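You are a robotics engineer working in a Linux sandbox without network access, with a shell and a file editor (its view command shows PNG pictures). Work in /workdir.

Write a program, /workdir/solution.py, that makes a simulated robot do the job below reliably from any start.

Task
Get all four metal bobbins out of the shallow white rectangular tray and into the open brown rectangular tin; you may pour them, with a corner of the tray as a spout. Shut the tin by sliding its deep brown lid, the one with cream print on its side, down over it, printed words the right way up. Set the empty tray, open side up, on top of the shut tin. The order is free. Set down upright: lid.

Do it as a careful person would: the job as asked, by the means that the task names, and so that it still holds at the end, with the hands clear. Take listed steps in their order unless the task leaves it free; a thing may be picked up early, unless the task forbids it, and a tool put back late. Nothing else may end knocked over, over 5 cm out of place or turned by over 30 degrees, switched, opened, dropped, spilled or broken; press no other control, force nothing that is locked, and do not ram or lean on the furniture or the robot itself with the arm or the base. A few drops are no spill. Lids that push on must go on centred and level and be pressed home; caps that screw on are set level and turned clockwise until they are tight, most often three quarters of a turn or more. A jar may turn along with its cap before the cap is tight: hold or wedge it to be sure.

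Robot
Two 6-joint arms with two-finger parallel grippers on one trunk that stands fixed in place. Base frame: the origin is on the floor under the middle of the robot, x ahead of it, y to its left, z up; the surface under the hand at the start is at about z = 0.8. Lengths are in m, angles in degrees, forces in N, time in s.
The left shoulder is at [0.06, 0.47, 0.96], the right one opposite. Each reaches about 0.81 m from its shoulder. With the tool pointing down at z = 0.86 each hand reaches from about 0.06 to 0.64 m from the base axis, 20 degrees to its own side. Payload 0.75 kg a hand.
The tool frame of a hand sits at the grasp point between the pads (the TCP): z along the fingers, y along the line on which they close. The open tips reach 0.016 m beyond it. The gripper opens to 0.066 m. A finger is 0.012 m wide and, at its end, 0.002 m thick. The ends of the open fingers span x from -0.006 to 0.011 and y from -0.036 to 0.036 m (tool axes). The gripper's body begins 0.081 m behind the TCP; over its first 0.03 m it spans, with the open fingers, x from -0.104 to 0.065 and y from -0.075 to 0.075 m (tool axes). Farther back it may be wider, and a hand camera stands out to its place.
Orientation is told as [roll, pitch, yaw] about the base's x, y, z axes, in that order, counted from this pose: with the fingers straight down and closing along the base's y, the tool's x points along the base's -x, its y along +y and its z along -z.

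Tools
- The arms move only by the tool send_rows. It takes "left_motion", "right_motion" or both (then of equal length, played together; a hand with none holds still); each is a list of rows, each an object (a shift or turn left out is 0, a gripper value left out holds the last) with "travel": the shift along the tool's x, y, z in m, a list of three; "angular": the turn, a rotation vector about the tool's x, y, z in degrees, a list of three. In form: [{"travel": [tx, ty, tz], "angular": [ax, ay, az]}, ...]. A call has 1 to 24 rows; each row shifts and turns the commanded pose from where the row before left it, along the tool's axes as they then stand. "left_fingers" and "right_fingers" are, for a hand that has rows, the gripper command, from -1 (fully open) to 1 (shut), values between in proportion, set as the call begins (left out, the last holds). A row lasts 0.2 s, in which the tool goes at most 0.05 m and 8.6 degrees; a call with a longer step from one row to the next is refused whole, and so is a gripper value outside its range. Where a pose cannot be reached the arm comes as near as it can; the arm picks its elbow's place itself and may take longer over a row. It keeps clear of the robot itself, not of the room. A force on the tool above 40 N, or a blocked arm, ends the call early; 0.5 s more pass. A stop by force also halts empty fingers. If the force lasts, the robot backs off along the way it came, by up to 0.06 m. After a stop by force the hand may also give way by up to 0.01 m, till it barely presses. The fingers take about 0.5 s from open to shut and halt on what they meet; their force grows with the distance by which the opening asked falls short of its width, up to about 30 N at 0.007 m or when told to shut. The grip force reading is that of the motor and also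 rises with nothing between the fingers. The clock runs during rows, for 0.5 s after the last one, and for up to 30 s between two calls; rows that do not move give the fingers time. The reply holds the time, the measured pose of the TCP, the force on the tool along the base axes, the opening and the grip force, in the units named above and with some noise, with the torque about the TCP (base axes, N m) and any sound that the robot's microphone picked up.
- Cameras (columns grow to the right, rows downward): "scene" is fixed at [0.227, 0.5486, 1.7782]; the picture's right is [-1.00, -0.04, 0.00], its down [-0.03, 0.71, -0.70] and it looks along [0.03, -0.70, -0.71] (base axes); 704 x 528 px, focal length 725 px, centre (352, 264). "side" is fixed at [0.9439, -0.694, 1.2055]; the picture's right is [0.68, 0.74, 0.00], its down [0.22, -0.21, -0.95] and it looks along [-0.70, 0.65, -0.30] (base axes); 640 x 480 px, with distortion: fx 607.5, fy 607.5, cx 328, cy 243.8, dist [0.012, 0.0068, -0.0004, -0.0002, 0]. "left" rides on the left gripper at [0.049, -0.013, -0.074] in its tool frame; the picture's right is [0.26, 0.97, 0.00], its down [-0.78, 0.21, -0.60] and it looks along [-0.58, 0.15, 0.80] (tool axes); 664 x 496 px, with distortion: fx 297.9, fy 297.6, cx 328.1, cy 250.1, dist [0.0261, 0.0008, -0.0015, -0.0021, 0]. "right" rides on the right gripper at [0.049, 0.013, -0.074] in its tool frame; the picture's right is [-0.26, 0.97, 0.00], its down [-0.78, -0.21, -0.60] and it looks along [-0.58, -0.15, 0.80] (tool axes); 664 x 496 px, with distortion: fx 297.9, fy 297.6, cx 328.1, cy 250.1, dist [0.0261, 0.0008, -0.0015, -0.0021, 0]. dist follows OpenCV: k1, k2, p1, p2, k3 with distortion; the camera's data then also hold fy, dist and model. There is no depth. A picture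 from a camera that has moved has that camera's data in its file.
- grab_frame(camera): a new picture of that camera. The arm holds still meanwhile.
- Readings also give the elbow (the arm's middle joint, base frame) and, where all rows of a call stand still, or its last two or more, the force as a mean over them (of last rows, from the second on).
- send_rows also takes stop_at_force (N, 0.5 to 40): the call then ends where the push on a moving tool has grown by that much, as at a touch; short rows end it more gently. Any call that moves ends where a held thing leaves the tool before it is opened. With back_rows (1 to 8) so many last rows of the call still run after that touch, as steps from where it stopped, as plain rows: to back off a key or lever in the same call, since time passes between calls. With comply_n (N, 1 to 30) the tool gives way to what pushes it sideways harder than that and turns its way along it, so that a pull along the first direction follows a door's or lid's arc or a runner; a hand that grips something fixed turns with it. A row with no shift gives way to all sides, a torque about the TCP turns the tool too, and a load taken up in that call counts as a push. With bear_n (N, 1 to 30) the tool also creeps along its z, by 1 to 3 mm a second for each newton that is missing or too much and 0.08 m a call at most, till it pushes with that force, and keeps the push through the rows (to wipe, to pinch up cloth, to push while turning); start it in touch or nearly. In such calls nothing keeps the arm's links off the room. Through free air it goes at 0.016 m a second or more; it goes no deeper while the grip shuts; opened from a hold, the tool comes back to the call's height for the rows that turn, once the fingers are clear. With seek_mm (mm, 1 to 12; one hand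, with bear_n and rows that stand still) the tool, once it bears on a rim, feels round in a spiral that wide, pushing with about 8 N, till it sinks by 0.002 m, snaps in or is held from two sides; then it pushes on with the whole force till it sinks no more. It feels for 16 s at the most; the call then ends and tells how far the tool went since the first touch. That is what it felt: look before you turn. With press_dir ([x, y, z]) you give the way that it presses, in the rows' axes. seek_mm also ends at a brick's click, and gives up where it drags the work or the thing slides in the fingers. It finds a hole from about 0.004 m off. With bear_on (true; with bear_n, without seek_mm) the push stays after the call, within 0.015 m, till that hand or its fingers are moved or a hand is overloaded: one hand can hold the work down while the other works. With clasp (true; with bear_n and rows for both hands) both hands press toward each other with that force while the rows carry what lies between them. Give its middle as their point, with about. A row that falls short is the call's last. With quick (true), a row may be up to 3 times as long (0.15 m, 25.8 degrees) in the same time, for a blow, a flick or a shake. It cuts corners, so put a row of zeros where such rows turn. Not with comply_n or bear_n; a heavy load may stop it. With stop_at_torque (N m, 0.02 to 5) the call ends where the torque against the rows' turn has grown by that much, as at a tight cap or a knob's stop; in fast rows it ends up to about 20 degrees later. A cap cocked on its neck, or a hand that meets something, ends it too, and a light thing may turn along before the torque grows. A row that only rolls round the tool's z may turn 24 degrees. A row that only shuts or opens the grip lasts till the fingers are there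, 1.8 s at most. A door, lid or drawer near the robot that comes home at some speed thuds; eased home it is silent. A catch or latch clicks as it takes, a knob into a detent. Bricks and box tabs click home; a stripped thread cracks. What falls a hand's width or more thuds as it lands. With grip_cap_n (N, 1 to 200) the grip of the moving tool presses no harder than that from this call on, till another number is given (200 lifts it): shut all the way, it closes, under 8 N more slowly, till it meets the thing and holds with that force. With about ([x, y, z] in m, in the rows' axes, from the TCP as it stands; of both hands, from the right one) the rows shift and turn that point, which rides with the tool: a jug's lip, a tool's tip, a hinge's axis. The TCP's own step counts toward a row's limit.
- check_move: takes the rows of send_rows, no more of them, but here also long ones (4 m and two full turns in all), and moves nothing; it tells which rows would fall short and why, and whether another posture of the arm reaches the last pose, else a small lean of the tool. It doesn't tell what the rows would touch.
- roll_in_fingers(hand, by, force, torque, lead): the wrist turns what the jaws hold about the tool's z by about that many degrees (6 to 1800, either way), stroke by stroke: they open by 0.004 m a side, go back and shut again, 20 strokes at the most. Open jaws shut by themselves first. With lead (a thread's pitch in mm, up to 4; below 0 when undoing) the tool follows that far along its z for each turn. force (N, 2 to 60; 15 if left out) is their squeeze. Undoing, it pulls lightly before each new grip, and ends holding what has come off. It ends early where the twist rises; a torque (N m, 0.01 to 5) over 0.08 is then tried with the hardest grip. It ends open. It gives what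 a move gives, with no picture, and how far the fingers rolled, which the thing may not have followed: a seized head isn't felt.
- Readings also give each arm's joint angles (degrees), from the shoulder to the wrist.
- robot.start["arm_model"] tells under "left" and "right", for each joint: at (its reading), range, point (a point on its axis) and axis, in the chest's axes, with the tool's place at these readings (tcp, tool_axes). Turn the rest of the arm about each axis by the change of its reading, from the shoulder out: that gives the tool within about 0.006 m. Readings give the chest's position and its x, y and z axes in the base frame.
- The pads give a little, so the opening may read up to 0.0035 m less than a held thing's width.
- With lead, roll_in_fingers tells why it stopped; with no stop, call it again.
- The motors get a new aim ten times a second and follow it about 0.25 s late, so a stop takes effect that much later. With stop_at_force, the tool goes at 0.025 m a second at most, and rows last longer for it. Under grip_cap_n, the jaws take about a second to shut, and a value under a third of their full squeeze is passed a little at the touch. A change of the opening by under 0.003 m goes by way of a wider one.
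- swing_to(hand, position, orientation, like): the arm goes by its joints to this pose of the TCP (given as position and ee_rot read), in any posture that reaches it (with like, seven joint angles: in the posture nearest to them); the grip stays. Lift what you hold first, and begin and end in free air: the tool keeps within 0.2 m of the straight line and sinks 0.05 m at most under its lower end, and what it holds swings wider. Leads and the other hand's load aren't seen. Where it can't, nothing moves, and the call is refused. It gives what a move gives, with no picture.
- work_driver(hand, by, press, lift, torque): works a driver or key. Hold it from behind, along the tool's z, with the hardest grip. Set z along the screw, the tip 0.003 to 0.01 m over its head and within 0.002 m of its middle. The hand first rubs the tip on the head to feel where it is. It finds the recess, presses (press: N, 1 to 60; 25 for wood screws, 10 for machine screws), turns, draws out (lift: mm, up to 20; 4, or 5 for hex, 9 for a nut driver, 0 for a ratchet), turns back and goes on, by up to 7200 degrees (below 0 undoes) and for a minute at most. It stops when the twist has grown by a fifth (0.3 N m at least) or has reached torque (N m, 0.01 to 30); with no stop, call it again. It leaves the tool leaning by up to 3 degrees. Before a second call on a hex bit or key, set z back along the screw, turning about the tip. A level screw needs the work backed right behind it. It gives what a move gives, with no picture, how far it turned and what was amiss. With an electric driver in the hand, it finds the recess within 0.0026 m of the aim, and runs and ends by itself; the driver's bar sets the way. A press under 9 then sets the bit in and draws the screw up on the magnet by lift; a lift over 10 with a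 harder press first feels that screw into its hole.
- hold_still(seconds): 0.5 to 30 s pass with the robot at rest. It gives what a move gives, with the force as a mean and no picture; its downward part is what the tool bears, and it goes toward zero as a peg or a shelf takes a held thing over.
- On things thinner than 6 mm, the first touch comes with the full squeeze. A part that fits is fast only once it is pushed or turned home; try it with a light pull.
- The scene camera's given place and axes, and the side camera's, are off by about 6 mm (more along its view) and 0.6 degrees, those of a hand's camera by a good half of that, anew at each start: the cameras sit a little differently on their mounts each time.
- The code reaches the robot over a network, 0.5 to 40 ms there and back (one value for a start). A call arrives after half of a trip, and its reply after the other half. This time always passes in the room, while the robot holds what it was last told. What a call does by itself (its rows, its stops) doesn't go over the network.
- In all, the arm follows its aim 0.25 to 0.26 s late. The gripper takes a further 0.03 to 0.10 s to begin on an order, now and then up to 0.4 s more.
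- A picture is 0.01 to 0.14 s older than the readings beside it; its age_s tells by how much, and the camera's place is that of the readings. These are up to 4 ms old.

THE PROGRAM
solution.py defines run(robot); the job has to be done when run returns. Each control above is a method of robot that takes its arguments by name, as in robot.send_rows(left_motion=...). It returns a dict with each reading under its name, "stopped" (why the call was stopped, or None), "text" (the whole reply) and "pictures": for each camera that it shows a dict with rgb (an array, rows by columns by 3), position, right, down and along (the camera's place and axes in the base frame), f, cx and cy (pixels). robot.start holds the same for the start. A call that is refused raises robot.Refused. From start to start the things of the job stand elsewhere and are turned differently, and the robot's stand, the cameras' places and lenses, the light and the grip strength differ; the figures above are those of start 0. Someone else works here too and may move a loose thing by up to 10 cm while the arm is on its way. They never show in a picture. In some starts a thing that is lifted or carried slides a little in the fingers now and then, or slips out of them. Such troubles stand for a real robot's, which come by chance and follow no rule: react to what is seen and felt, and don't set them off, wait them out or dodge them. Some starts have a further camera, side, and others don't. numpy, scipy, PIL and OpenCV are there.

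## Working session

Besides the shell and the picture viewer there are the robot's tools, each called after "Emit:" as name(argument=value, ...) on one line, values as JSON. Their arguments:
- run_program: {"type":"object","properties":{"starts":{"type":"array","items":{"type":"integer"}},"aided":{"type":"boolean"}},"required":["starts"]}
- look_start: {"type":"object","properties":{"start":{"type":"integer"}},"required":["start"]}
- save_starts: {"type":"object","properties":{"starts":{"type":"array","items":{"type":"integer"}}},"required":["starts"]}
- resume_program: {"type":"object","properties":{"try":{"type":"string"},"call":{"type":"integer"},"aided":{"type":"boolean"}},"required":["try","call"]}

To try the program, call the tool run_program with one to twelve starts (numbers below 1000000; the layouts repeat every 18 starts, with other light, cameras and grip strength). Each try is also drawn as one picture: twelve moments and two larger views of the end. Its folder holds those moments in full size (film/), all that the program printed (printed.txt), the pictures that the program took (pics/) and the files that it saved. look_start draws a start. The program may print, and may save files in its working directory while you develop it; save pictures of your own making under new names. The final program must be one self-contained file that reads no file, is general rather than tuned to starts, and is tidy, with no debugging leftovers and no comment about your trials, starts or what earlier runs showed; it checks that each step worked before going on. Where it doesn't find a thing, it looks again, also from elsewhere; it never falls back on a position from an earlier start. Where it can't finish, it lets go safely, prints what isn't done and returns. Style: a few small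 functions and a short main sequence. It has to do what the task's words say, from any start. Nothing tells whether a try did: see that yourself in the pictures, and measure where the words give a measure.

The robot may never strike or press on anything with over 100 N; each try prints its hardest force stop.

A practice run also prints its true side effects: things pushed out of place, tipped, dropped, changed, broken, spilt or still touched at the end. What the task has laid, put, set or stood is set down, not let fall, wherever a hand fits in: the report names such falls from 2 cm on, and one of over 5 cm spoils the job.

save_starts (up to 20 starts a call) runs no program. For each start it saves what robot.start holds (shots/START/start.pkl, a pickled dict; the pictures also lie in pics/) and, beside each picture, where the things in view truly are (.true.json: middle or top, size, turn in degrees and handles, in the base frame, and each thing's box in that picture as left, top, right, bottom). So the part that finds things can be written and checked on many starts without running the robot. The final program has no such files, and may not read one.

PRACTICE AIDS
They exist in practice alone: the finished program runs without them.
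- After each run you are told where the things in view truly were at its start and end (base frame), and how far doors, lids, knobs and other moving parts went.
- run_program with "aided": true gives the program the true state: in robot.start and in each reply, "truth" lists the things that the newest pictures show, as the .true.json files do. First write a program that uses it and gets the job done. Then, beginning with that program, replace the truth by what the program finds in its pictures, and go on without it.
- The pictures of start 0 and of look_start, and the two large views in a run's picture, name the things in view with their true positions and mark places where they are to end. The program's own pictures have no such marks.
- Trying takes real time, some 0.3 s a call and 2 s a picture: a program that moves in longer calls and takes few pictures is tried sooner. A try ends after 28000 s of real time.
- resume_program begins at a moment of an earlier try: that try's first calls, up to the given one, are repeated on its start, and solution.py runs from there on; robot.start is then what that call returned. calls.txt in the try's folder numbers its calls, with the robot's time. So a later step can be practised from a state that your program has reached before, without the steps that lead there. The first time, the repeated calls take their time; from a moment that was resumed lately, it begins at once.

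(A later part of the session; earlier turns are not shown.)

```bash
cd /workdir; cat src/c_vision.py
```

```text
# ---------------------------------------------------------------- pictures

# Weights on log(r, g, b) that make a thing stand out: from the table, and else from other things.
BROWN = np.float32([[2, -2.6, .2], [-.5, 0, 0]])
WHITE = np.float32([[-1, 0, 1.3]])
DARK = np.float32([[-.35, -.35, -.1]])
SIDES = np.array([[1., 0, 0], [0, 1, 0], [-1, 0, 0], [0, -1, 0]])
WALL, FLOOR = .003, .004
EDGE_ON, MIRROR = -.04, .36  # a glossy wall seen between these cosines mirrors the table


class Box:
    """A thing with a rounded rectangular outline; its frame is in the middle of its foot.

    Each of its lines is (inset, height, low, high): it shows while the cosine between its
    side's normal and the line of sight lies between low and high.
    """

    def __init__(self, name, size, radius, tint, lines, hollow=False):
        self.name, self.size, self.radius = name, np.array(size), radius
        self.tint, self.lines, self.hollow = tint, lines, hollow
        self.rims = np.vstack([ring(size[0], size[1], radius, z) for z in (0, size[2])])
        self.sides = [(normal, normal * self.size / 2, np.cross(UP, normal),
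                       abs(np.cross(UP, normal) @ self.size) / 2 - radius - .001) for normal in SIDES]

    def gap(self, points):
        """Distance of points from the outline as seen from above, below zero inside."""
        beyond = np.abs(points[..., :2]) - self.size[:2] / 2 + self.radius
        return np.linalg.norm(np.maximum(beyond, 0), axis=-1) + np.minimum(beyond.max(-1), 0) - self.radius

    def clearance(self, points, inside=False):
        """Least distance of points from the walls, on their outer or inner side."""
        gaps = -self.gap(points) - WALL if inside else self.gap(points)
        return np.maximum(gaps, points[:, 2] - self.size[2]).min()

    def contour(self, eye):
        """Points and directions of the outline as seen from this place, and which of them surely show."""
        points, ways, sure = [], [], []
        for (normal, middle, way, half), (inset, z, low, high) in itertools.product(self.sides, self.lines):
            row = middle - inset * normal + z * UP + np.linspace(-half, half, int(half / .002) + 3)[:, None] * way
            facing = unit(eye - row) @ normal
            shows = (facing > low) & (facing < high)
            points.append(row[shows])
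            ways.append(np.tile(way, (shows.sum(), 1)))
            sure.append((facing[shows] < EDGE_ON) | (z < .02))
        for signs in itertools.product((1, -1), repeat=2) if self.size[2] > .03 else ():
            axis = np.r_[signs * (self.size[:2] / 2 - self.radius), 0]
            sight = unit(eye - axis - self.size / 2 * UP)
            facing = signs * sight[:2]
            if facing.prod() < 0 and facing.max() > MIRROR:
                normal = unit(np.cross(UP, sight))
                sign = np.sign(normal[:2] @ signs)
                heights = np.linspace(.004, self.size[2] - .006, 16)[:, None]
                points.append(axis + sign * self.radius * normal + heights * UP)
                ways.append(np.tile(sign * UP, (16, 1)))
                sure.append(np.ones(16, bool))
        return np.vstack(points), np.vstack(ways), np.concatenate(sure)


TIN = Box('tin', (.118, .05, .075), .005, BROWN, [(0, .0745, -1, .03), (WALL, .0745, .03, 1), (0, 0, MIRROR, 1)], True)
LID = Box('lid', (.126, .058, .074), .005, BROWN, [(0, .073, -1, .12), (0, 0, MIRROR, 1)])
TRAY = Box('tray', (.11, .075, .012), .007, WHITE, [(0, .0115, -1, 1)], True)
BOBBIN = Box('bobbin', (.021, .021, .011), .0105, WHITE, [])


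class Fingers:
    """The fingers at an opening, in the tool frame, as their own camera sees them."""
    tint = DARK
    OUTLINE = np.array([[15.6, 17.6, -20], [8.3, 1.7, 16.4], [6, .1, 15.2], [-1.2, 0, 15.1], [-21.3, 5.6, -40]]) / 1000
    BLADE = np.array([[9.5, 3, 17.5], [7, -1, 16.5], [-2, -1, 16.5], [-2, 3, 16.5], [16.5, 19, -20],
                      [19, 1, -20], [-32, 7, -66], [-30, 30, -50], [17, 30, -40], [20, 5, -60]]) / 1000
    ROOT = np.array([[x, y, z] for x, z in ((18, -26), (24, -34), (28, -43), (30, -55), (0, -50))
                     for y in (3, 46)]) / 1000

    def __init__(self, width):
        self.parts, points, ways = [], [], []
        for sign in (-1, 1):
            outline, *parts = [(part + [0, width / 2, 0]) * [1, sign, 1]
                               for part in (self.OUTLINE, self.BLADE, self.ROOT)]
            self.parts += parts
            for first, count in ((0, 14), (2, 6), (3, 14)):
                way = outline[first + 1] - outline[first]
                points.append(outline[first] + way * np.linspace(.12, .88, count)[:, None])
                ways.append(np.tile(sign * unit(way), (count, 1)))
        self.edges = np.vstack(points), np.vstack(ways), np.ones(sum(map(len, points)), bool)

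    def contour(self, eye):
        return self.edges


def sample(image, pixels, outside=0):
    rows = pixels.reshape(len(pixels), -1, 2).astype(np.float32)
    values = cv2.remap(image, rows, None, cv2.INTER_LINEAR, borderValue=outside)
    return values.reshape(pixels.shape[:-1] + image.shape[2:])


class View:
    """A picture with the lens distortion taken out."""

    def __init__(self, camera, picture, arm=None):
        self.camera, self.arm = camera, arm
        self.angles = arm.q if arm else None
        self.given = pose(picture['position'])
        self.given[:3, :3] = Rot.from_matrix(np.c_[picture['right'], picture['down'], picture['along']]).as_matrix()
        self.focal = np.array([picture['f'], picture.get('fy', picture['f'])])
        self.centre = np.array([picture['cx'], picture['cy']]) - .5
        rgb = np.asarray(picture['rgb'])
        lens = np.c_[np.r_[np.diag(self.focal), [[0, 0]]], np.r_[self.centre, 1]]
        maps = cv2.initUndistortRectifyMap(lens, np.array(picture.get('dist', [0.] * 5)), None, lens,
                                           rgb.shape[1::-1], cv2.CV_32FC1)
        self.rgb = np.float32(cv2.remap(rgb, *maps, cv2.INTER_CUBIC, borderMode=cv2.BORDER_REPLICATE))
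        self.blind = cv2.remap(np.zeros(rgb.shape[:2], np.uint8), *maps, cv2.INTER_NEAREST, borderValue=1)

    def coarse(self, factor):
        """The same view with larger pixels, for what is very near."""
        view = copy.copy(self)
        view.rgb, blind = (cv2.resize(np.float32(image), None, fx=1 / factor, fy=1 / factor, interpolation=cv2.INTER_AREA)
                           for image in (self.rgb, self.blind))
        view.blind = np.uint8(blind > .5)
        view.focal, view.centre = self.focal / factor, (self.centre + .5) / factor - .5
        return view

    def pixels(self, M, points):
        """Where the points of a frame M (given in the camera's frame) show."""
        points = apply(M, points)
        return points[..., :2] / np.maximum(points[..., 2:], .004) * self.focal + self.centre

    def cover(self, M, points, margin=0):
        hull = cv2.convexHull(self.pixels(M, points).astype(np.int32))
        cv2.fillConvexPoly(self.blind, hull, 1)
        cv2.polylines(self.blind, [hull], True, 1, 2 * margin + 1)

    def slopes(self, tint, blur):
        """Gradient of the tint, scaled to the height of a step."""
        level = cv2.GaussianBlur(np.log(self.rgb + 12) @ tint[0], (0, 0), blur)
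        slopes = np.dstack([cv2.Sobel(level, -1, 1, 0), cv2.Sobel(level, -1, 0, 1)]) * (blur * 2.5 / 8)
        return slopes * (1 - self.blind[..., None])

    def outline(self, M, shape):
        """Points of the shape's outline, their pixels, the outward normals there and which surely show."""
        points, ways, sure = shape.contour(inv(M)[:3, 3])
        pixels = self.pixels(M, points)
        along = unit(self.pixels(M, points + ways * 1e-4) - pixels)
        return points, pixels, np.c_[-along[:, 1], along[:, 0]], sure

    def edges(self, pixels, normals, reach, tint):
        """For each pixel: how far along its normal the best edge is, its weight, and whether it is in sight."""
        steps = np.arange(-reach - 2, reach + 2.01, .5)
        across = np.c_[-normals[:, 1], normals[:, 0]][:, None, None] * np.array([-1.5, 0, 1.5])[:, None]
        strips = pixels[:, None, None] + steps[:, None, None] * normals[:, None, None] + across
        rgb, blind = sample(self.rgb, strips).mean(2), sample(self.blind, strips, 1).max(2) > 0
        level = np.log(rgb + 12) @ tint.T
        jump = np.linalg.norm(rgb[:, 5:-3] - rgb[:, 3:-5], axis=2)
        contrast = jump / (np.linalg.norm(rgb[:, 4:-4], axis=2) + 40)
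        merit = np.sqrt(np.clip((level[:, :-8] - level[:, 8:]).max(2) / .4, 0, 1) * np.clip(contrast / .12, 0, 1.5))
        merit *= ~(blind[:, :-8] | blind[:, 4:-4] | blind[:, 8:])
        merit[:, 1:-1] *= (jump[:, 1:-1] >= jump[:, :-2]) & (jump[:, 1:-1] > jump[:, 2:])
        merit[:, [0, -1]] = 0
        steps, rows = steps[4:-4], np.arange(len(pixels))
        best = np.maximum(np.argmax(merit * np.sqrt(jump) * np.exp(-.5 * (steps / reach) ** 2), 1), 1)
        before, peak, after = (jump[rows, best + k] for k in (-1, 0, 1))
        offsets = steps[best] + .25 * np.clip((before - after) / np.minimum(before - 2 * peak + after, -1e-6), -1, 1)
        weights = np.minimum(merit[rows, best], 1)
        return offsets, weights * (weights > .3), ~blind[:, blind.shape[1] // 2]

    def fit(self, shape, M, spread, reach, step=np.zeros(6), least=.55):
        """Fits the shape's outline to the edges, near the pose M with this covariance.

        The share tells how much of the outline in sight, taken as at least this part of it, lies on edges.
        """
        prior = np.linalg.inv(spread)
        for reach in np.geomspace(reach, 2.5, 4).tolist() + [2.5]:
            T = M @ nudge(step)
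            points, pixels, normals, sure = self.outline(T, shape)
            offsets, weights, in_sight = self.edges(pixels, normals, reach, shape.tint)
            seen = apply(T, points)
            pull = normals * self.focal
            pull = np.c_[pull, -np.sum(pull * seen[:, :2], 1) / seen[:, 2]] / seen[:, 2:] @ T[:3, :3]
            J = np.c_[pull, np.radians(np.cross(points, pull))]
            change, scale = np.zeros(6), max(reach / 4, .6)
            for slack in (3, 3, 1, 1, 1, 1):
                misses = offsets - J @ change
                trust = weights * np.where(sure, 1, .3) / (1 + (misses / scale / slack) ** 2) ** 2 / (2 * scale) ** 2
                information = J.T @ (trust[:, None] * J) + prior
                change = np.linalg.solve(information, J.T @ (trust * offsets) - prior @ step)
            step = step + change
        hits = (weights > 0) & (abs(misses) < .9)
        due = hits | sure
        return SimpleNamespace(step=step, spread=np.linalg.inv(information), strain=step @ prior @ step,
                               points=points[hits], share=hits.sum() / max(np.sum(due & in_sight), least * due.sum()))

    def resembles(self, M, box):
        """Whether the top is white for the tray, brown and smooth for the lid, brown with edges for the tin."""
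        pixels = self.pixels(M, grid(np.arange(-27, 28) * .002, np.arange(-10, 11) * .002, box.size[2]))
        level = np.log(sample(cv2.GaussianBlur(self.rgb, (0, 0), 1), pixels) + 12)
        level[sample(self.blind, pixels, 1) > 0] = np.nan
        red, green, blue = np.nanmedian(np.vstack([*level, np.zeros(3)]), 0)
        if box is TRAY:
            return abs(red - green) < .18 and abs(green - blue) < .3
        bends = np.concatenate([abs(np.diff(level.mean(2), 2, axis)).ravel() for axis in (0, 1)])
        return red >= green and (np.nanpercentile(np.r_[bends, 0], 95) > .06) == box.hollow

    def scan(self, eye, box, level, xs, ys, yaws):
        """How well the box, standing at this level, matches the picture on a grid of places and yaws."""
        feet = grid(xs, ys, level).reshape(-1, 3)
        distance = np.linalg.norm(feet.mean(0) + box.size * UP - eye[:3, 3])
        slopes = self.slopes(box.tint, max(1.3, .7 * (xs[1] - xs[0]) * self.focal[0] / distance))
        scores = np.zeros((len(feet), len(yaws)))
        for k, yaw in enumerate(yaws):
            turn = spin(yaw)
            for normal, middle, way, half in box.sides:
                middles = feet + apply(turn, middle)
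                facing = unit(eye[:3, 3] - middles - box.size / 2 * UP) @ apply(turn, normal)
                middles[:, 2] += box.size[2] * ((facing < MIRROR) | (box is TRAY))
                first, last = (self.pixels(inv(eye), middles + apply(turn, way) * end) for end in (-half, half))
                along = unit(last - first)
                row = first[:, None] + (last - first)[:, None] * np.linspace(0, 1, 6)[:, None]
                found = sample(slopes, np.clip(row, -9, 9999))
                scores[:, k] += np.clip(found[..., 0] * along[:, 1:] - found[..., 1] * along[:, :1], -.1, .3).mean(1)
        return scores.reshape(len(xs), len(ys), len(yaws))

    def search(self, eye, box, level, low, high, count):
        """The likeliest places (x, y, yaw) of the box between two corners of the table."""
        xs, ys = (np.arange(a, b, .007) for a, b in zip(low, high))
        yaws = np.arange(0, 180, 10)
        scores, places = self.scan(eye, box, level, xs, ys, yaws), []
        fine = np.linspace(-1, 1, 9)
        for _ in range(count):
            i, j, k = np.unravel_index(scores.argmax(), scores.shape)
            scores[max(i - 2, 0):i + 3, max(j - 2, 0):j + 3] = -1
            axes = xs[i] + .008 * fine, ys[j] + .008 * fine, yaws[k] + 9 * fine
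            best = np.unravel_index(self.scan(eye, box, level, *axes).argmax(), (9, 9, 9))
            places.append(np.array([axis[n] for axis, n in zip(axes, best)]))
        return places

    def bobbins(self, eye, middle, radius):
        """Feet of the bobbins that stand around this place, known by their rim and their hole."""
        steps = np.arange(-radius, radius, .0005)
        feet = middle + grid(steps, steps, 0)
        pixels = self.pixels(inv(eye), feet + BOBBIN.size * UP)
        level = cv2.GaussianBlur(np.log(sample(self.rgb, pixels) + 12), (0, 0), 1)
        slopes = np.stack(np.gradient(level, axis=(0, 1)), -1) * (sample(self.blind, pixels, 1) == 0)[..., None, None]
        scores = 0
        for angle in np.linspace(0, np.pi, 16, endpoint=False):
            way = np.array([np.cos(angle), np.sin(angle)])
            edge = np.tanh((abs(slopes @ way) - abs(slopes @ [-way[1], way[0]])).mean(2) / .02)
            for (size, weight), sign in itertools.product(((21, .7), (6.2, .3)), (1, -1)):
                scores += np.roll(edge, np.rint(sign * size * way).astype(int), (0, 1)) * weight / 32
        scores = cv2.GaussianBlur(scores, (0, 0), 1)
        peaks = (scores > .5) & (scores == cv2.dilate(scores, cv2.getStructuringElement(cv2.MORPH_ELLIPSE, (69, 69))))
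        return list(feet[peaks][np.argsort(-scores[peaks])])
```

```bash
cd /workdir; cat src/d_world.py src/e_cell.py
```

```text
# ---------------------------------------------------------------- what is known

def spreads(mm, degrees):
    return np.r_[np.ones(3) * mm / 1000, np.ones(3) * degrees]


class World:
    """Kalman filter over the places of the things and the errors of the arms and cameras."""

    def __init__(self):
        doubts = {'play': [.06, .12, .15, .2, .2, .2], 'scene': spreads([6, 6, 12], .7), 'side': spreads([6, 6, 12], .7)}
        for hand in ('left', 'right'):
            doubts[hand + ' joints'] = [.6, .8, 1, 2, 1.5, 2, 1, 1]
            doubts[hand] = spreads([4, 4, 6], .35)
        for box in (TIN, LID, TRAY):
            doubts[box.name] = [.03, .03, 15]
        ends = np.cumsum([len(doubt) for doubt in doubts.values()])
        self.slots = {name: np.arange(end - len(doubts[name]), end) for name, end in zip(doubts, ends)}
        self.doubts = np.concatenate(list(doubts.values()))
        self.x, self.P = np.zeros(ends[-1]), np.diag(self.doubts ** 2)
        self.levels = {}  # foot heights of the things that have been found

    def forget(self, name, value):
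        slots = self.slots[name]
        self.x[slots], self.P[slots], self.P[:, slots] = value, 0, 0
        self.P[slots, slots] = self.doubts[slots] ** 2

    def put(self, box, place, level=TABLE):
        self.forget(box.name, place)
        self.levels[box] = level

    def pose(self, box, x=None):
        place = (self.x if x is None else x)[self.slots[box.name]]
        return pose((*place[:2], self.levels[box]), (0, 0, place[2]))

    def joint_errors(self, arm, q, x=None):
        """True less read joint angles: fixed offsets, and sag under the arm's weight."""
        errors = (self.x if x is None else x)[self.slots[arm.hand + ' joints']]
        points = arm.chain.links(q)[1]
        levers = np.linalg.norm((points[4] - points[1:3])[:, :2], axis=1) / .3
        return errors[:6] + np.r_[0, errors[6:] * (levers - [1.5, 1]), 0, 0, 0]

    def mount(self, view, x=None):
        """Pose of a hand's camera in its tool frame."""
        error = (self.x if x is None else x)[self.slots[view.camera]]
        return inv(view.arm.chain.forward(view.angles)) @ view.given @ nudge(error)

    def eye(self, view, x=None):
        """True pose of the camera that took this view."""
        x = self.x if x is None else x
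        if not view.arm:
            return view.given @ nudge(x[self.slots[view.camera]])
        q = view.angles + self.joint_errors(view.arm, view.angles, x) + x[self.slots['play']]
        return view.arm.chain.forward(q) @ self.mount(view, x)

    def measure(self, view, shape, model, names, reach, step=np.zeros(6), floor=spreads([.25, .25, .4], [.5, .5, .15])):
        """Fits a shape whose pose in the camera is model(x); the result can be given to absorb."""
        M, H = model(self.x), np.zeros((6, len(self.x)))
        for slot in np.concatenate([self.slots[name] for name in names]):
            x = self.x.copy()
            x[slot] += self.doubts[slot] / 100
            H[:, slot] = twist(inv(M) @ model(x)) * 100 / self.doubts[slot]
        expected = H @ self.P @ H.T + np.diag(floor ** 2)
        fit = view.fit(shape, M, expected, reach, step)
        fit.gain, fit.expected = self.P @ H.T @ np.linalg.inv(expected), expected
        return fit

    def absorb(self, fit):
        self.x = self.x + fit.gain @ fit.step
        self.P = self.P - fit.gain @ (fit.expected - fit.spread) @ fit.gain.T

    def measure_box(self, view, box, place=None):
        names = [box.name, view.camera] + (['play', view.camera + ' joints'] if view.arm else [])
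        step = np.zeros(6)
        if place is not None:
            step = twist(inv(self.pose(box)) @ pose((*place[:2], self.levels[box]), (0, 0, place[2])))
            step[5] = wrap(step[5], 180)
        reach = max(5, .005 * view.focal[0] / (self.eye(view)[2, 3] - self.levels[box] - box.size[2]))
        fit = self.measure(view, box, lambda x: inv(self.eye(view, x)) @ self.pose(box, x), names, reach, step)
        if not view.resembles(inv(self.eye(view)) @ self.pose(box) @ nudge(fit.step), box):
            fit.share /= 2
        return fit

    def calibrate(self, view, fingers):
        """Finds how a hand's camera sits from the fingers in its picture, if they show clearly."""
        steps = np.arange(-15, 16) * .0006
        shifts = np.stack(np.meshgrid(steps, steps, steps[::2] * 1.7), -1).reshape(-1, 1, 3)
        M = inv(self.mount(view))
        points, _, normals, _ = view.outline(M, fingers)
        slopes = sample(view.slopes(DARK, 2.5), view.pixels(M, points + shifts))
        shift = shifts[np.clip(-np.sum(slopes * normals, 2), 0, .4).mean(1).argmax(), 0]
        fit = self.measure(view, fingers, lambda x: inv(self.mount(view, x)), [view.camera], 4,
                           np.r_[shift, 0, 0, 0], spreads(.15, .2))
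        if fit.share > .82:
            self.absorb(fit)
        return fit.share > .82

    def place(self, box):
        return self.x[self.slots[box.name]].copy()

    def suppose(self, view, box, place, level):
        """The fit that the box would have at a new place."""
        trial = copy.copy(self)
        trial.x, trial.P, trial.levels = self.x.copy(), self.P.copy(), dict(self.levels)
        trial.put(box, place, level)
        return trial.measure_box(view, box)

    def guesses(self, view, box, level, low, high, count):
        """Free places in the view that look like the box, with their fits, the best first."""
        taken = [self.place(other) for other in self.levels if other is not box and abs(self.levels[other] - level) < .01]
        found = [(place, self.suppose(view, box, place, level))
                 for place in view.search(self.eye(view), box, level, low, high, count)
                 if all(apart(place, other) > .04 for other in taken)]
        return sorted(found, key=lambda guess: -merit(guess[1]))

    def discover(self, view, box, level, near, radius):
        """Where the view surely shows the box near a place, or None."""
        for place, fit in self.guesses(view, box, level, near[:2] - radius, near[:2] + radius, 2):
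            expected = self.levels.get(box) == level and apart(place, self.place(box)) < .04
            if sound(fit) and (expected or sides_seen(fit) > 2):
                place[2] = self.place(box)[2] + wrap(place[2] - self.place(box)[2], 180)
                return place
        return None

    def spot(self, view, box, near=None, radius=.13, level=None):
        """Looks for the box in a view, where it was and then around; tells whether it was seen."""
        level = level or self.levels.get(box, TABLE)
        known = self.levels.get(box) == level
        fit = self.measure_box(view, box) if known else None
        if not (known and sound(fit)):
            place = self.discover(view, box, level, self.place(box) if near is None else near, radius) if radius else None
            if place is None:
                return False
            fit = self.measure_box(view, box, place) if known and apart(place, self.place(box)) < .04 else None
            if fit is None or not sound(fit):
                self.put(box, place, level)
                fit = self.measure_box(view, box)
        self.absorb(fit)
        return True


def merit(fit):
    return fit.share - fit.strain / 50


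def sound(fit):
    return fit.share > .8 and fit.strain < 14


def sides_seen(fit):
    x, y = fit.points[:, :2].T
    return sum(np.sum((abs(along) < half) & (sign * across > 0)) > 5
               for along, across, half in ((x, y, .05), (y, x, .02)) for sign in (1, -1))


# ---------------------------------------------------------------- looking and planning

AREA = np.array([[.15, -.62], [.66, .42]])  # the part of the table where things are sought
CRUISE = TABLE + .1                         # at this height a hand and its load pass over everything
LOW = TABLE + .03                           # and at this one over the bare table
OPENINGS = {TIN: OPEN, LID: OPEN, TRAY: .022, BOBBIN: .033}  # to take a thing
RELEASES = {TIN: OPEN, LID: OPEN, TRAY: .010, BOBBIN: .030}  # and to let it go


def hand_points(opening):
    """Points on the fingers and on the face of the gripper's body, in the tool frame."""
    depths = np.arange(0, 86, 4)
    outer = np.interp(depths, [0, 36, 56, 97], [2, 18, 26, 42])
    fingers = [[2.5 + x * min(3.75 + .36 * depth, 25), sign * (opening * 500 + y * thick), 16 - depth]
               for depth, thick in zip(depths, outer) for x in (-1, 0, 1) for y in (0, 1) for sign in (-1, 1)]
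    body = grid(np.linspace(-104, 65, 9), np.linspace(-75, 75, 8), -81).reshape(-1, 3)
    return np.vstack([fingers, body]) / 1000


def bulk(arm, T):
    """Points on the hand and its load, with the tool at this pose."""
    load = [apply(arm.held, arm.load.rims)] if arm.load else []
    return apply(T, np.vstack([hand_points(arm.width if arm.load else OPEN), *load]))


def flying(arm, T, level):
    """The pose, raised or lowered so that the hand or its load reaches down to this level."""
    return shifted(T, UP * (level - bulk(arm, T)[:, 2].min()))


def twisting(arm, T):
    """Cost of turning the wrist away from its middle and of stretching the arm."""
    wrist = apply(T, [0, 0, -.2]) - arm.shoulder
    turn = wrap(heading(T @ FLIP) - np.degrees(np.arctan2(wrist[1], wrist[0])))
    return (turn / 120) ** 2 + max(np.linalg.norm(wrist) - .54, 0) * 25


def crowding(clearance):
    """Cost of passing things at this distance."""
    return max(.004 - clearance, 0) * 2000 + max(.012 - clearance, 0) * 50


def in_sight(arm, distance):
    """A place this far ahead of the tool that its camera sees past the fingers and their load."""
    if arm.load is LID:
        return .012, -.125 * arm.side, distance
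    return .022 - .2 * distance, 0, distance


class Cell:
    """The robot with what it knows."""

    def __init__(self, robot):
        self.robot, self.world = robot, World()
        self.arms = [Arm(robot, self.world, hand) for hand in ('right', 'left')]
        self.overview = [View(camera, picture) for camera, picture in robot.start['pictures'].items()
                         if camera in ('scene', 'side')]
        self.out = list(self.arms)  # the arms that are not parked
        self.surveyed = set()
        self.loose = 4              # bobbins that have not been put into the tin
        self.mishaps = 0            # since the last thing that went well

    def choose(self, options, what):
        """The cheapest option whose poses its arm reaches; after mishaps others get a chance too."""
        chance = np.random.default_rng(self.mishaps)
        for option in sorted(options, key=lambda option: option.cost + chance.random() * min(self.mishaps, 4) / 2):
            if all(option.arm.solve(T, 6) is not None for T in option.poses):
                return option
        raise OutOfReach(f'no arm reaches {what}')

    def holder(self, thing):
        return next((arm for arm in self.arms if arm.load is thing), None)

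    def rise(self, arm, way=UP, level=CRUISE):
        missing = level - bulk(arm, arm.pose())[:, 2].min()
        if missing > 0:
            arm.withdraw(way, (missing + .005) / way[2])

    def skim(self, arm, goal):
        """Carries the load to a pose, low over the table, where a slip does no harm, till something is in the way."""
        way = [arm.pose(q) for q in np.linspace(arm.q, arm.need(goal), 13)[1:-1]]
        low = list(itertools.takewhile(lambda T: arm.solve(T) is not None and self.clearance(bulk(arm, T)) > .025,
                                       [flying(arm, T, LOW) for T in way]))
        high = [flying(arm, T, CRUISE + .01) for T in way[len(low):]]
        if low:
            arm.travel(*low)
        self.rise(arm)
        arm.travel(*[T for T in high if arm.solve(T) is not None], goal)

    def unload(self, arm):
        """Notes that the load is no longer held, and where it was last; it has yet to be seen there."""
        T = arm.pose() @ arm.held
        if arm.load is not BOBBIN:
            self.world.forget(arm.load.name, (*T[:2, 3], heading(T)))
        arm.load = None

    def let_go(self, arm):
        arm.grip(RELEASES[arm.load])
        self.unload(arm)
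        self.rise(arm, -arm.pose()[:3, 2])

    def park(self, arm):
        if arm in self.out:
            self.rise(arm)
            arm.travel(pinching((.33, .42 * arm.side, 1.09), 0))
            self.out.remove(arm)

    def use(self, arm):
        for other in self.arms:
            if other is not arm:
                self.park(other)
        self.out = [arm] if arm else []
        return arm

    def photo(self, camera, arm=None):
        return View(camera, self.robot.grab_frame(camera=camera)['pictures'][camera], arm)

    def look_over(self):
        """Takes new pictures with the fixed cameras, with the empty hands out of the way."""
        self.use(next((arm for arm in self.arms if arm.load), None))
        self.overview = [self.photo(view.camera) for view in self.overview]

    def look(self, arm):
        """A view from the arm's camera, with the fingers and their load blanked out."""
        view = self.photo(arm.hand, arm)
        fingers = Fingers(arm.width)
        self.world.forget('play', 0)
        if not arm.calibrated and arm.opening == OPEN:
            arm.calibrated = self.world.calibrate(view, fingers)
        M = inv(self.world.mount(view))
        for part in fingers.parts:
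            view.cover(M, part)
        if arm.load:
            if arm.load is not BOBBIN:
                self.follow_load(view, M)
            view.cover(M @ arm.held, arm.load.rims, 4)
        return view

    def follow_load(self, view, M):
        """Measures how the load has slid or turned between the fingertips."""
        arm = view.arm
        pinch = inv(arm.held) @ pose(PINCH - .005 * UP)
        slips = np.diag([.005, .0005, .006, 3 if arm.load is TRAY else .3, 6, .5]) / 100
        ways = np.array([twist(pinch @ nudge(slip) @ inv(pinch)) for slip in slips]) * 100
        view = view.coarse(2)
        fit = max((view.fit(arm.load, M @ arm.held, ways.T @ ways, 14, sunk * ways[2] + turned * ways[4], .25)
                   for sunk in (0, .8, 1.6) for turned in (0, -1.2, 1.2)), key=merit)
        if fit.share > .55:
            arm.held = arm.held @ nudge(fit.step)

    def top(self, box):
        return apply(self.world.pose(box), box.size * UP)

    def overlook(self, arms, target, height, turn=0, like=None):
        """Brings a camera over a target, with the tool turned like a given pose if it can, and gives its view."""
        options = []
        for arm, lean, yaw in itertools.product(arms, (0, 10, 20, 30, 40), range(-180, 180, 20)):
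            outward = arm.outward(target)
            T = pinching(target, np.degrees(np.arctan2(outward[1], outward[0])) + turn) if like is None else like
            T = pose(turn=np.cross(outward, UP) * lean) @ spin(yaw) @ T
            T = shifted(T, target - apply(T, in_sight(arm, height)))
            cost = lean / 10 + abs(yaw) / 30 + np.linalg.norm(target - arm.shoulder) + 4 * (arm not in self.out)
            T = max(T, flying(arm, T, CRUISE), key=lambda T: T[2, 3])
            options.append(SimpleNamespace(cost=cost, arm=arm, poses=[T]))
        plan = self.choose(options, 'a place to look from')
        arm = self.use(plan.arm)
        arm.travel(plan.poses[0], opening=None if arm.load else OPEN)
        return self.look(arm)

    def hints(self, box):
        """Places and levels where the box may be: as last known, on another, as the fixed cameras suggest, all over."""
        last, level = self.world.place(box), self.world.levels.get(box, TABLE)
        if last.any():
            yield last, level
            yield from [(np.r_[self.top(other)[:2], last[2]], self.top(other)[2])
                        for other in self.world.levels if other not in (box, TRAY)]
            self.look_over()
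        level = level if level < TABLE + .01 else TABLE
        guesses = [guess for view in self.overview for guess in self.world.guesses(view, box, level, *AREA, 5)[:2]]
        for place, fit in sorted(guesses, key=lambda guess: -guess[1].share):
            yield place, level
        for y in (-.2, 0, .2, -.4):
            yield np.array([.38, y, 0]), level

    def seek(self, box, place, level, radius=.13):
        """Looks for the box around a place with a hand's camera; gives the view that shows it, or None."""
        target = np.r_[place[:2], level + box.size[2]]
        for height, turn in ((.15, 0), (.2, 70), (.17, -30)):
            view = self.overlook(self.arms, target, height, like=pinching(target, wrap(place[2] + turn, 180)))
            if view.arm.calibrated and self.world.spot(view, box, place, radius, level):
                return view
        return None

    def locate(self, box):
        """Finds the box; gives the view that shows it."""
        for place, level in self.hints(box):
            with contextlib.suppress(OutOfReach):
                if view := self.seek(box, place, level):
                    return view
        raise Trouble(f'the {box.name} is not to be found')

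    def know(self, *boxes):
        for box in boxes:
            if box not in self.world.levels and not self.holder(box):
                self.locate(box)

    def survey(self, arm, *boxes):
        """Looks at each box from several sides, once, which also shows the errors of that arm."""
        for box in boxes:
            if (arm, box) not in self.surveyed:
                for height, turn in ((.2, -80), (.14, 80)):
                    self.watch(self.overlook([arm], self.top(box), height, turn), box)
                self.surveyed.add((arm, box))

    def watch(self, view, box):
        """Brings all known things up to date with a view; tells whether it shows the box."""
        return box in [other for other in sorted(self.world.levels, key=lambda other: other is not box)
                       if self.world.spot(view, other, radius=.13 if other is box else 0)]

    def confirm(self, arm, box, like, height=.125):
        """Takes a last look at the box before the hand goes there; it must be where it was."""
        before = self.world.pose(box)
        if not self.watch(self.overlook([arm], self.top(box), height, like=like), box):
            self.locate(box)
            self.watch(self.overlook([arm], self.top(box), height + .02, like=like), box)
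        change = twist(inv(before) @ self.world.pose(box))
        if np.linalg.norm(change[:3]) > .015 or abs(change[5]) > 8:
            raise Trouble(f'the {box.name} has been moved')

    def clearance(self, points, but=None, inside=None):
        """Least distance of points from the things on the table."""
        return min([1] + [box.clearance(apply(inv(self.world.pose(box)), points), box is inside)
                          for box in self.world.levels if box is not but])
```

```bash
cd /workdir; cat src/f_steps.py; cat dev/z_log.py
```

```text
# ---------------------------------------------------------------- the job

# Where each box is pinched, and the yaw of the tool there, in its own frame.
PINCHES = {TIN: [((0, 0, .05), 0)], LID: [((0, 0, .048), 0)],
           TRAY: [((0, .036, .003), 0), ((0, -.036, .003), 0), ((.0535, 0, .003), 90), ((-.0535, 0, .003), 90)]}
WIDTHS = {TIN: (.044, .054), LID: (.053, .062), TRAY: (EMPTY, .006), BOBBIN: (.007, .0212)}  # as read when held
LEANS = range(-40, 41, 10)  # about the line on which the fingers close
MIDDLE = (.3, 0)
SEAT = TABLE + .004  # height of the lid's foot on the shut tin
# The tilted lid's low corner is hooked over a corner of the tin. It nudges the tin along its length
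# while that tilt is taken out, then across. Each row holds how far it has gone along and across
# and how deep it is (mm), and its tilt across and along (degrees).
HOOK = [(-12, -14, -18, 22, 9), (-11, -12, -4, 22, 9), (-9, -10, 7, 22, 9), (-6, -8, 12, 22, 9),
        (-1, -7, 13, 22, 9), (2.5, -7, 13, 22, 8), (4, -7, 13, 22, 5.5), (5.5, -7, 13, 22, 3),
        (5, -6, 12, 22, 0), (4.5, -2, 10.5, 21, 0), (4.5, 2, 9.5, 18, 0), (4.5, 4, 9.5, 14, 0),
        (4.5, 5.5, 9.5, 10, 0), (4.5, 7, 10, 6.5, 0), (4.5, 7.5, 13, 3.5, 0), (4.5, 7, 19, 0, 0),
        (4, 6.5, 29, 0, 0), (4, 6.5, 41, 0, 0), (4, 6.5, 53, 0, 0), (4, 6.5, 63, 0, 0), (4, 6.5, 70, 0, 0), (4, 6.5, 75, 0, 0)]


def hooking():
    """The lid's paths onto the tin, in the tin's frame."""
    for sx, sy, flip in itertools.product((1, -1), (1, -1), (0, 180)):
        signs = np.array([sx, sy, -1])
        corner = TIN.size * signs * [-.5, -.5, -1]
        middle = pose((LID.size / 2 - WALL) * [sx, sy, 0]) @ spin(flip)
        yield [pose(corner + signs * row[:3] / 1000, (0, -sx * row[4], 0)) @ pose(turn=(sy * row[3], 0, 0)) @ middle
               for row in HOOK]


def lowering(T):
    """The path straight down to a pose."""
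    return [shifted(T, UP * gap) for gap in (.022, .012, .005, 0)]


def placings(arm, held, frame, paths):
    """Options to lead a held box along one of the paths, which are given in this frame."""
    for path in paths:
        tools = [frame @ step @ inv(held) for step in path]
        yield SimpleNamespace(cost=twisting(arm, tools[1]) + twisting(arm, tools[-1]), arm=arm, path=path,
                              poses=[shifted(tools[0], UP * .02), tools[-1]] + tools[::4])


def takings(cell, box, base, paths):
    """Options to pick the box up such that it can be led along one of the paths, given in the base's frame."""
    points = hand_points(OPENINGS[box])
    for (place, yaw), flip, lean in itertools.product(PINCHES[box], (0, 180), LEANS):
        grip = pinching(place, yaw + flip, apply(spin(yaw), (0, lean, 0)))
        T = cell.world.pose(box) @ grip
        cost = abs(lean) / 10 + yaw / 180 + crowding(cell.clearance(apply(T, points), box))
        for arm in cell.arms:
            for then in placings(arm, inv(grip), cell.world.pose(base), paths):
                yield SimpleNamespace(cost=cost + twisting(arm, T) + then.cost, arm=arm, grip=grip,
                                      poses=[T, T @ pose(-.1 * UP), shifted(T, .1 * UP)] + then.poses)


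def seize(cell, arm, thing, source, grip):
    """Brings the fingers down around a thing, shuts them and lifts it."""
    goal = source @ grip
    arm.approach(goal, -goal[:3, 2], CRUISE + .01 - goal[2, 3] if thing in (TRAY, BOBBIN) else .06, OPENINGS[thing])
    arm.settle(goal)
    arm.grip(0)
    low, high = WIDTHS[thing]
    if not low < arm.width < high:
        raise Trouble(f'the fingers missed the {thing.name}')
    arm.load, arm.held, arm.source = thing, inv(grip), source
    cell.world.levels.pop(thing, None)
    cell.rise(arm, level=LOW if thing is TRAY else CRUISE)


def take(cell, box, base, paths):
    """Picks the box up, unless it is held, for one of the paths; gives the arm that holds it."""
    cell.know(base, box)
    if not cell.holder(box):
        cell.survey(cell.choose(takings(cell, box, base, paths), f'the {box.name}').arm, base, box)
        plan = cell.choose(takings(cell, box, base, paths), f'the {box.name}')
        cell.confirm(plan.arm, box, plan.poses[0])
        seize(cell, plan.arm, box, cell.world.pose(box), plan.grip)
    return cell.holder(box)


def set_down(cell, arm, path):
    """Leads the load along a path and lets it go where it rests at the end."""
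    start = shifted(path[0], UP * max(.02, CRUISE - path[0][2, 3])) @ inv(arm.held)
    if arm.load is TRAY:
        cell.skim(arm, start)
    else:
        arm.travel(start)
    cell.look(arm)
    try:
        arm.glide([step @ inv(arm.held) for step in path])
    except Trouble:
        if (arm.pose() @ arm.held)[2, 3] > path[-1][2, 3] + .018:
            raise
    cell.let_go(arm)


def bring(cell, box, base, paths):
    """Takes the box and leads it along one of the paths onto the base."""
    world, arm = cell.world, take(cell, box, base, paths)
    plan = cell.choose(placings(arm, arm.held, world.pose(base), paths), f'the {base.name}')
    if box is LID:
        cell.confirm(arm, base, plan.poses[1])
    world.forget(base.name, world.place(base))
    set_down(cell, arm, world.pose(base) @ np.array(plan.path))


def fetch(cell, box):
    """Moves a box to a free place that both arms reach."""
    cell.know(box)
    world = cell.world
    places = [place for place in grid(np.arange(.3, .42, .03), np.arange(-.15, .16, .03), TABLE).reshape(-1, 3)
              if cell.clearance(place + ring(.13, .13, .065, 0), box) > .03]
    place = min(places, key=lambda place: apart(place, MIDDLE) + .3 * apart(place, world.place(TIN)))
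    paths = [lowering(pose(place, (0, 0, yaw))) for yaw in range(0, 360, 30)]
    arm = take(cell, box, box, inv(world.pose(box)) @ np.array(paths))
    set_down(cell, arm, cell.choose(placings(arm, arm.held, np.eye(4), paths), 'a free place').path)


def put_back(cell, arm):
    set_down(cell, cell.use(arm), lowering(arm.source))


def bobbin_grips(cell, arm, foot, others):
    """Options to pinch a bobbin."""
    points = hand_points(OPENINGS[BOBBIN])
    for yaw, lean in itertools.product(cell.world.place(TRAY)[2] + np.arange(0, 360, 15), LEANS):
        T = pinching(foot + UP * (.003 + abs(lean) / 15000), yaw, apply(spin(yaw), (0, lean, 0)))
        near = apply(T, points)
        clearance = min([cell.clearance(near, inside=TRAY if foot[2] > TABLE else None)]
                        + [BOBBIN.clearance(near - other) for other in others if other is not foot])
        yield SimpleNamespace(cost=abs(lean) / 10 + twisting(arm, T) + crowding(clearance), arm=arm, foot=foot,
                              poses=[T, T @ pose(-.1 * UP), shifted(T, .1 * UP)])


def bobbin_drops(cell, arm):
    """Options to let a bobbin go deep in the tin."""
    tin = cell.world.pose(TIN)
    points = np.vstack([hand_points(RELEASES[BOBBIN]), ring(.021, .021, .0105, .016) + PINCH * [1, 1, 0]])
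    along = (-.014, .014)[cell.loose % 2]
    for yaw, lean, across, depth in itertools.product((90, -90), range(0, 41, 10), range(-9, 10, 3), (42, 34, 26, 18)):
        place = apply(tin, (along, across / 1000, TIN.size[2] - depth / 1000))
        T = pinching(place, heading(tin) + yaw, np.cross(arm.outward(place), UP) * lean)
        cost = lean / 10 - depth / 10 + twisting(arm, T) + crowding(cell.clearance(apply(T, points), inside=TIN) + .0005)
        yield SimpleNamespace(cost=cost, arm=arm, poses=[T, T @ pose(-.08 * UP)])


def bobbin_arm(cell, place):
    """The arm that gets from this place into the tin most easily."""
    options = []
    for arm in cell.arms:
        try:
            grip, drop = cell.choose(bobbin_grips(cell, arm, place, []), ''), cell.choose(bobbin_drops(cell, arm), '')
            options.append(SimpleNamespace(cost=grip.cost + drop.cost - (cell.out == [arm]), arm=arm, poses=[]))
        except OutOfReach:
            continue
    return cell.choose(options, 'both the bobbins and the tin').arm


def sightings(cell):
    """The feet of the bobbins that one view after another shows: in the tray, then on the table around."""
    world = cell.world
    for turn in (None, -70, 70):
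        view = cell.overlook(cell.arms, cell.top(TRAY), .12, turn) if turn else cell.locate(TRAY)
        tray = world.pose(TRAY) if cell.watch(view, TRAY) else None
        feet = [] if tray is None else view.bobbins(world.eye(view), apply(tray, FLOOR * UP), .075)
        yield [foot for foot in feet if TRAY.gap(apply(inv(tray), foot)) < -.009]
    for part, turn in itertools.product((.5, 0, 1), (-80, 80)):
        middle = part * world.pose(TIN)[:3, 3] + (1 - part) * world.pose(TRAY)[:3, 3]
        view = cell.overlook(cell.arms, middle, .2, turn)
        cell.watch(view, None)
        yield [foot for foot in view.bobbins(world.eye(view), np.r_[middle[:2], TABLE], .16)
               if TIN.gap(apply(inv(world.pose(TIN)), foot)) > .005]


def find_bobbins(cell):
    """Feet of bobbins that are not in the tin; the search goes on while some are not accounted for."""
    return next((feet for feet in sightings(cell) if feet or cell.loose <= 0), [])


def take_bobbin(cell, feet):
    """Picks up one of these bobbins."""
    arm = bobbin_arm(cell, np.mean(feet, 0))
    plan = cell.choose([grip for foot in feet for grip in bobbin_grips(cell, arm, foot, feet)], 'a bobbin')
    cell.survey(arm, TIN, TRAY)
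    view = cell.overlook([arm], plan.foot + BOBBIN.size * UP, .1, like=plan.poses[0])
    cell.watch(view, None)
    feet = view.bobbins(cell.world.eye(view), plan.foot, .022)
    if not feet:
        raise Trouble('the bobbin is no longer there')
    cell.world.forget(TRAY.name, cell.world.place(TRAY))
    seize(cell, arm, BOBBIN, pose(feet[0]), shifted(plan.poses[0], -plan.foot))


def drop_bobbin(cell, arm):
    cell.confirm(arm, TIN, cell.choose(bobbin_drops(cell, arm), 'the tin').poses[0], .095)
    goal = cell.choose(bobbin_drops(cell, arm), 'the tin').poses[0]
    arm.approach(goal, -goal[:3, 2], .07)
    if len(cell.world.measure_box(cell.look(arm), TIN).points) < 6:
        raise Trouble('the tin is not around the fingers')
    cell.loose, cell.mishaps = cell.loose - 1, 0
    cell.let_go(arm)


def fill_tin(cell):
    cell.know(LID, TIN)
    while cell.loose > -4:
        if not cell.holder(BOBBIN):
            feet = find_bobbins(cell)
            if not feet:
                return
            take_bobbin(cell, feet)
        drop_bobbin(cell, cell.holder(BOBBIN))
    raise Trouble('the bobbins do not stay in the tin')


def is_shut(cell):
    """Whether the lid stands home where the tin was, and the tin nowhere else."""
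    world, place = cell.world, cell.world.place(LID)
    if cell.holder(LID) or apart(place, world.place(TIN)) > .04:
        return False
    world.levels.pop(TIN, None)
    if not cell.seek(LID, place, SEAT, .03):
        world.levels[TIN] = TABLE
        return False
    cell.look_over()
    hints = [hint for view in cell.overview for hint, fit in world.guesses(view, TIN, TABLE, place[:2] - .14, place[:2] + .14, 3)
             if sound(fit)]
    if any(cell.seek(TIN, hint, TABLE, .03) for hint in hints):
        del world.levels[LID]
    return LID in world.levels


def shut_tin(cell):
    if not is_shut(cell):
        bring(cell, LID, TIN, list(hooking()))
        if not is_shut(cell):
            raise Trouble('the tin is not shut')


def stack_tray(cell):
    bring(cell, TRAY, LID, [lowering(pose(LID.size * UP, (0, 0, flip))) for flip in (0, 180)])
    on_top = cell.seek(TRAY, cell.world.place(TRAY), cell.top(LID)[2], .03)
    if not on_top or LID.gap(apply(inv(cell.world.pose(LID)), cell.top(TRAY))) > -.012:
        raise Trouble('the tray is not squarely on the tin')


def recover(cell):
    """Gets the hands clear after a mishap."""
    for arm in cell.out:
        if arm.load and arm.width < EMPTY:
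            cell.unload(arm)
        if not arm.load and not arm.opening:
            arm.grip(min(arm.width + .012, OPEN))
        cell.rise(arm)


def persist(cell, step, movable):
    """Tries a step till it works.

    A load that has been no use is taken anew; where the arms do not reach, the movable boxes are fetched nearer.
    """
    cell.mishaps, too_far = 0, False
    while cell.mishaps < 12:
        try:
            recover(cell)
            holders = [arm for arm in cell.arms if arm.load]
            if holders and (too_far or cell.mishaps % 4 == 3):
                put_back(cell, holders[0])
            elif too_far and movable:
                fetch(cell, movable.pop(0))
            step(cell)
            return True
        except (Trouble, cell.robot.Refused) as error:
            print(error)
            cell.mishaps, too_far = cell.mishaps + 1, isinstance(error, OutOfReach)
    return False


def finish(cell):
    """Sets down what is still held and parks the arms."""
    regardless = contextlib.suppress(Trouble, cell.robot.Refused)
    with regardless:
        recover(cell)
    for arm in cell.arms:
        with regardless:
            if arm.load:
                put_back(cell, arm)
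        with regardless:
            if arm.load:
                cell.let_go(arm)
    for arm in cell.arms * 2:
        with regardless:
            cell.park(arm)


def run(robot):
    cell = Cell(robot)
    steps = [(fill_tin, [TRAY, TIN]), (shut_tin, [LID, TIN]), (stack_tray, [TRAY])]
    while steps and persist(cell, *steps[0]):
        steps.pop(0)
    finish(cell)
    if cell.loose > 0:
        print(f'not done: {cell.loose} of the bobbins were not seen into the tin')
    for step, _ in steps:
        print('not done:', step.__name__.replace('_', ' the '))


# ---- development only
import pickle as _pickle, time as _time, traceback as _tb
np.set_printoptions(precision=2, suppress=True, linewidth=200)
_LOG = []; _ST = {}
_OUT = []; _print = print
def print(*a):
    line = ' '.join(map(str, a)); _OUT.append(line)
    if not line.startswith(('  ', 'right [', 'left [')): _print(line[:1500])
_N = {'tin': 'accessory tin', 'lid': 'accessory tin lid', 'tray': 'bobbin tray'}
class _Spy:
    def __init__(s, robot): s._r = robot; s.start = robot.start; s.Refused = robot.Refused; s.n = 0; s.last = robot.start; s.truth = {}; s.things = None
    def __getattr__(s, name):
        f = getattr(s._r, name)
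        def g(**kw):
            s.n += 1; r = f(**kw)
            if 'time' in r: s.last = r
            for t in r.get('truth') or []:
                if 'size' in t: s.truth[t['name']] = t
            s.things = r.get('truth')
            if r.get('stopped') or 'out of reach' in r['text'] or 'sound' in r['text']: print('   !! stopped', s.n, r.get('stopped'), '::', r['text'].replace('\n', ' | '))
            return r
        return g
def _rel(arm):
    T = _ST['spy'].truth
    if not T or not arm.load or arm.load is BOBBIN: return ''
    a, b = T.get(_N[arm.load.name]), T.get(_N['tin' if arm.load is LID else 'lid'])
    if not a or not b: return ''
    d = apply(pose(turn=(0, 0, -b['yaw'])), np.array(a['centre']) - b['centre']) * 1000
    est = (apply(arm.pose() @ arm.held, arm.load.size * UP / 2) - a['centre']) * 1000
    return f"rel {d.round(1)} dyaw {wrap(a['yaw'] - b['yaw'], 180)} tilt {a['tilt']} {b['tilt']} base {b['centre']} est-true {est.round(1)}"
_creep = Arm.creep
def _spy_creep(s, goal):
    _creep(s, goal)
    T = s.pose(); tip = s.held[:3, 3] if s.load else PINCH
    print(f"      g{_ST['spy'].n} z {goal[2, 3]:.3f} err", ((apply(T, tip) - apply(goal, tip)) * 1000).round(1), twist(T @ inv(goal))[3:].round(1), 'F', _ST['spy'].last[s.hand + '_ft_force'][2], 'w', s.width, _rel(s))
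Arm.creep = _spy_creep
_grip = Arm.grip
def _spy_grip(s, opening):
    n = _ST['spy'].n; _grip(s, opening)
    if _ST['spy'].n > n and opening != OPEN: print(f"   grip {_ST['spy'].n} {s.hand} {opening} -> {s.width} force {_ST['spy'].last[s.hand + '_finger_force']}")
Arm.grip = _spy_grip
_spot = World.spot
def _spy_spot(s, view, box, *a, **k):
    old = s.place(box); ok = _spot(s, view, box, *a, **k)
    if ok or k.get('radius', 1):
        t = _ST['spy'].truth.get(_N[box.name])
        e = '' if not t else f"true err {((s.place(box)[:2] - t['centre'][:2]) * 1000).round(1)} {wrap(s.place(box)[2] - t['yaw'], 180):.1f}"
        f = s.measure_box(view, box) if box in s.levels else None
        print(f"   spot {_ST['spy'].n} {view.camera} {box.name} {ok} share {f.share if f else 0:.2f} at {s.place(box)[0]:.3f} {s.place(box)[1]:.3f} {s.place(box)[2]:.1f} moved {np.hypot(*(s.place(box) - old)[:2]) * 1000:.1f}", e)
    return ok
World.spot = _spy_spot
_bobbins = View.bobbins
def _spy_bobbins(s, eye, middle, radius):
    feet = _bobbins(s, eye, middle, radius); _LOG[-1].setdefault('bobbins', []).append((eye, middle, radius, feet))
    true = [np.array(t['centre']) for t in _ST['spy'].things or [] if t['name'].endswith(' bobbin')]
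    print(f"   bobbins {_ST['spy'].n}", *[(f[:2] * 1000).round() if not true else min(((f - t)[:2] * 1000 for t in true), key=np.linalg.norm).round(1) for f in feet])
    return feet
View.bobbins = _spy_bobbins
_follow = Cell.follow_load
def _spy_follow(s, view, M):
    old = view.arm.held; _follow(s, view, M)
    print(f"   load {_ST['spy'].n} {view.arm.load.name} change", twist(inv(old) @ view.arm.held) * [1e3, 1e3, 1e3, 1, 1, 1], _rel(view.arm))
Cell.follow_load = _spy_follow
_view = View.__init__
def _spy_view(s, camera, picture, arm=None):
    _view(s, camera, picture, arm); w = _ST['cell'].world
    _LOG.append(dict(n=_ST['spy'].n, camera=camera, picture={k: v for k, v in picture.items() if k != 'rgb'}, jpg=cv2.imencode('.png', picture['rgb'])[1], q=arm and arm.q, width=arm and arm.width,
                     load=arm and arm.load and (arm.load.name, arm.held), x=w.x.copy(), P=w.P.copy(), levels={b.name: l for b, l in w.levels.items()}, things=_ST['spy'].things))
View.__init__ = _spy_view
_cell = Cell.__init__
def _spy_cell(s, robot): _ST['cell'] = s; _cell(s, robot)
Cell.__init__ = _spy_cell
_run = run
def run(robot):
    _ST['spy'] = _Spy(robot); t = _time.time()
    try: _run(_ST['spy'])
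    except Exception: print(_tb.format_exc())
    _pickle.dump(({k: v for k, v in robot.start.items() if k != 'pictures'}, _LOG), open('log.pkl', 'wb'))
    w = _ST['cell'].world
    for h in ('right', 'left'): print(h, w.x[w.slots[h + ' joints']], w.x[w.slots[h]] * [1e3, 1e3, 1e3, 1, 1, 1])
    open('debug.txt', 'w').write('\n'.join(_OUT) + '\n')
    print('real', round(_time.time() - t), 'cpu', round(_time.process_time()), 'calls', _ST['spy'].n)
```

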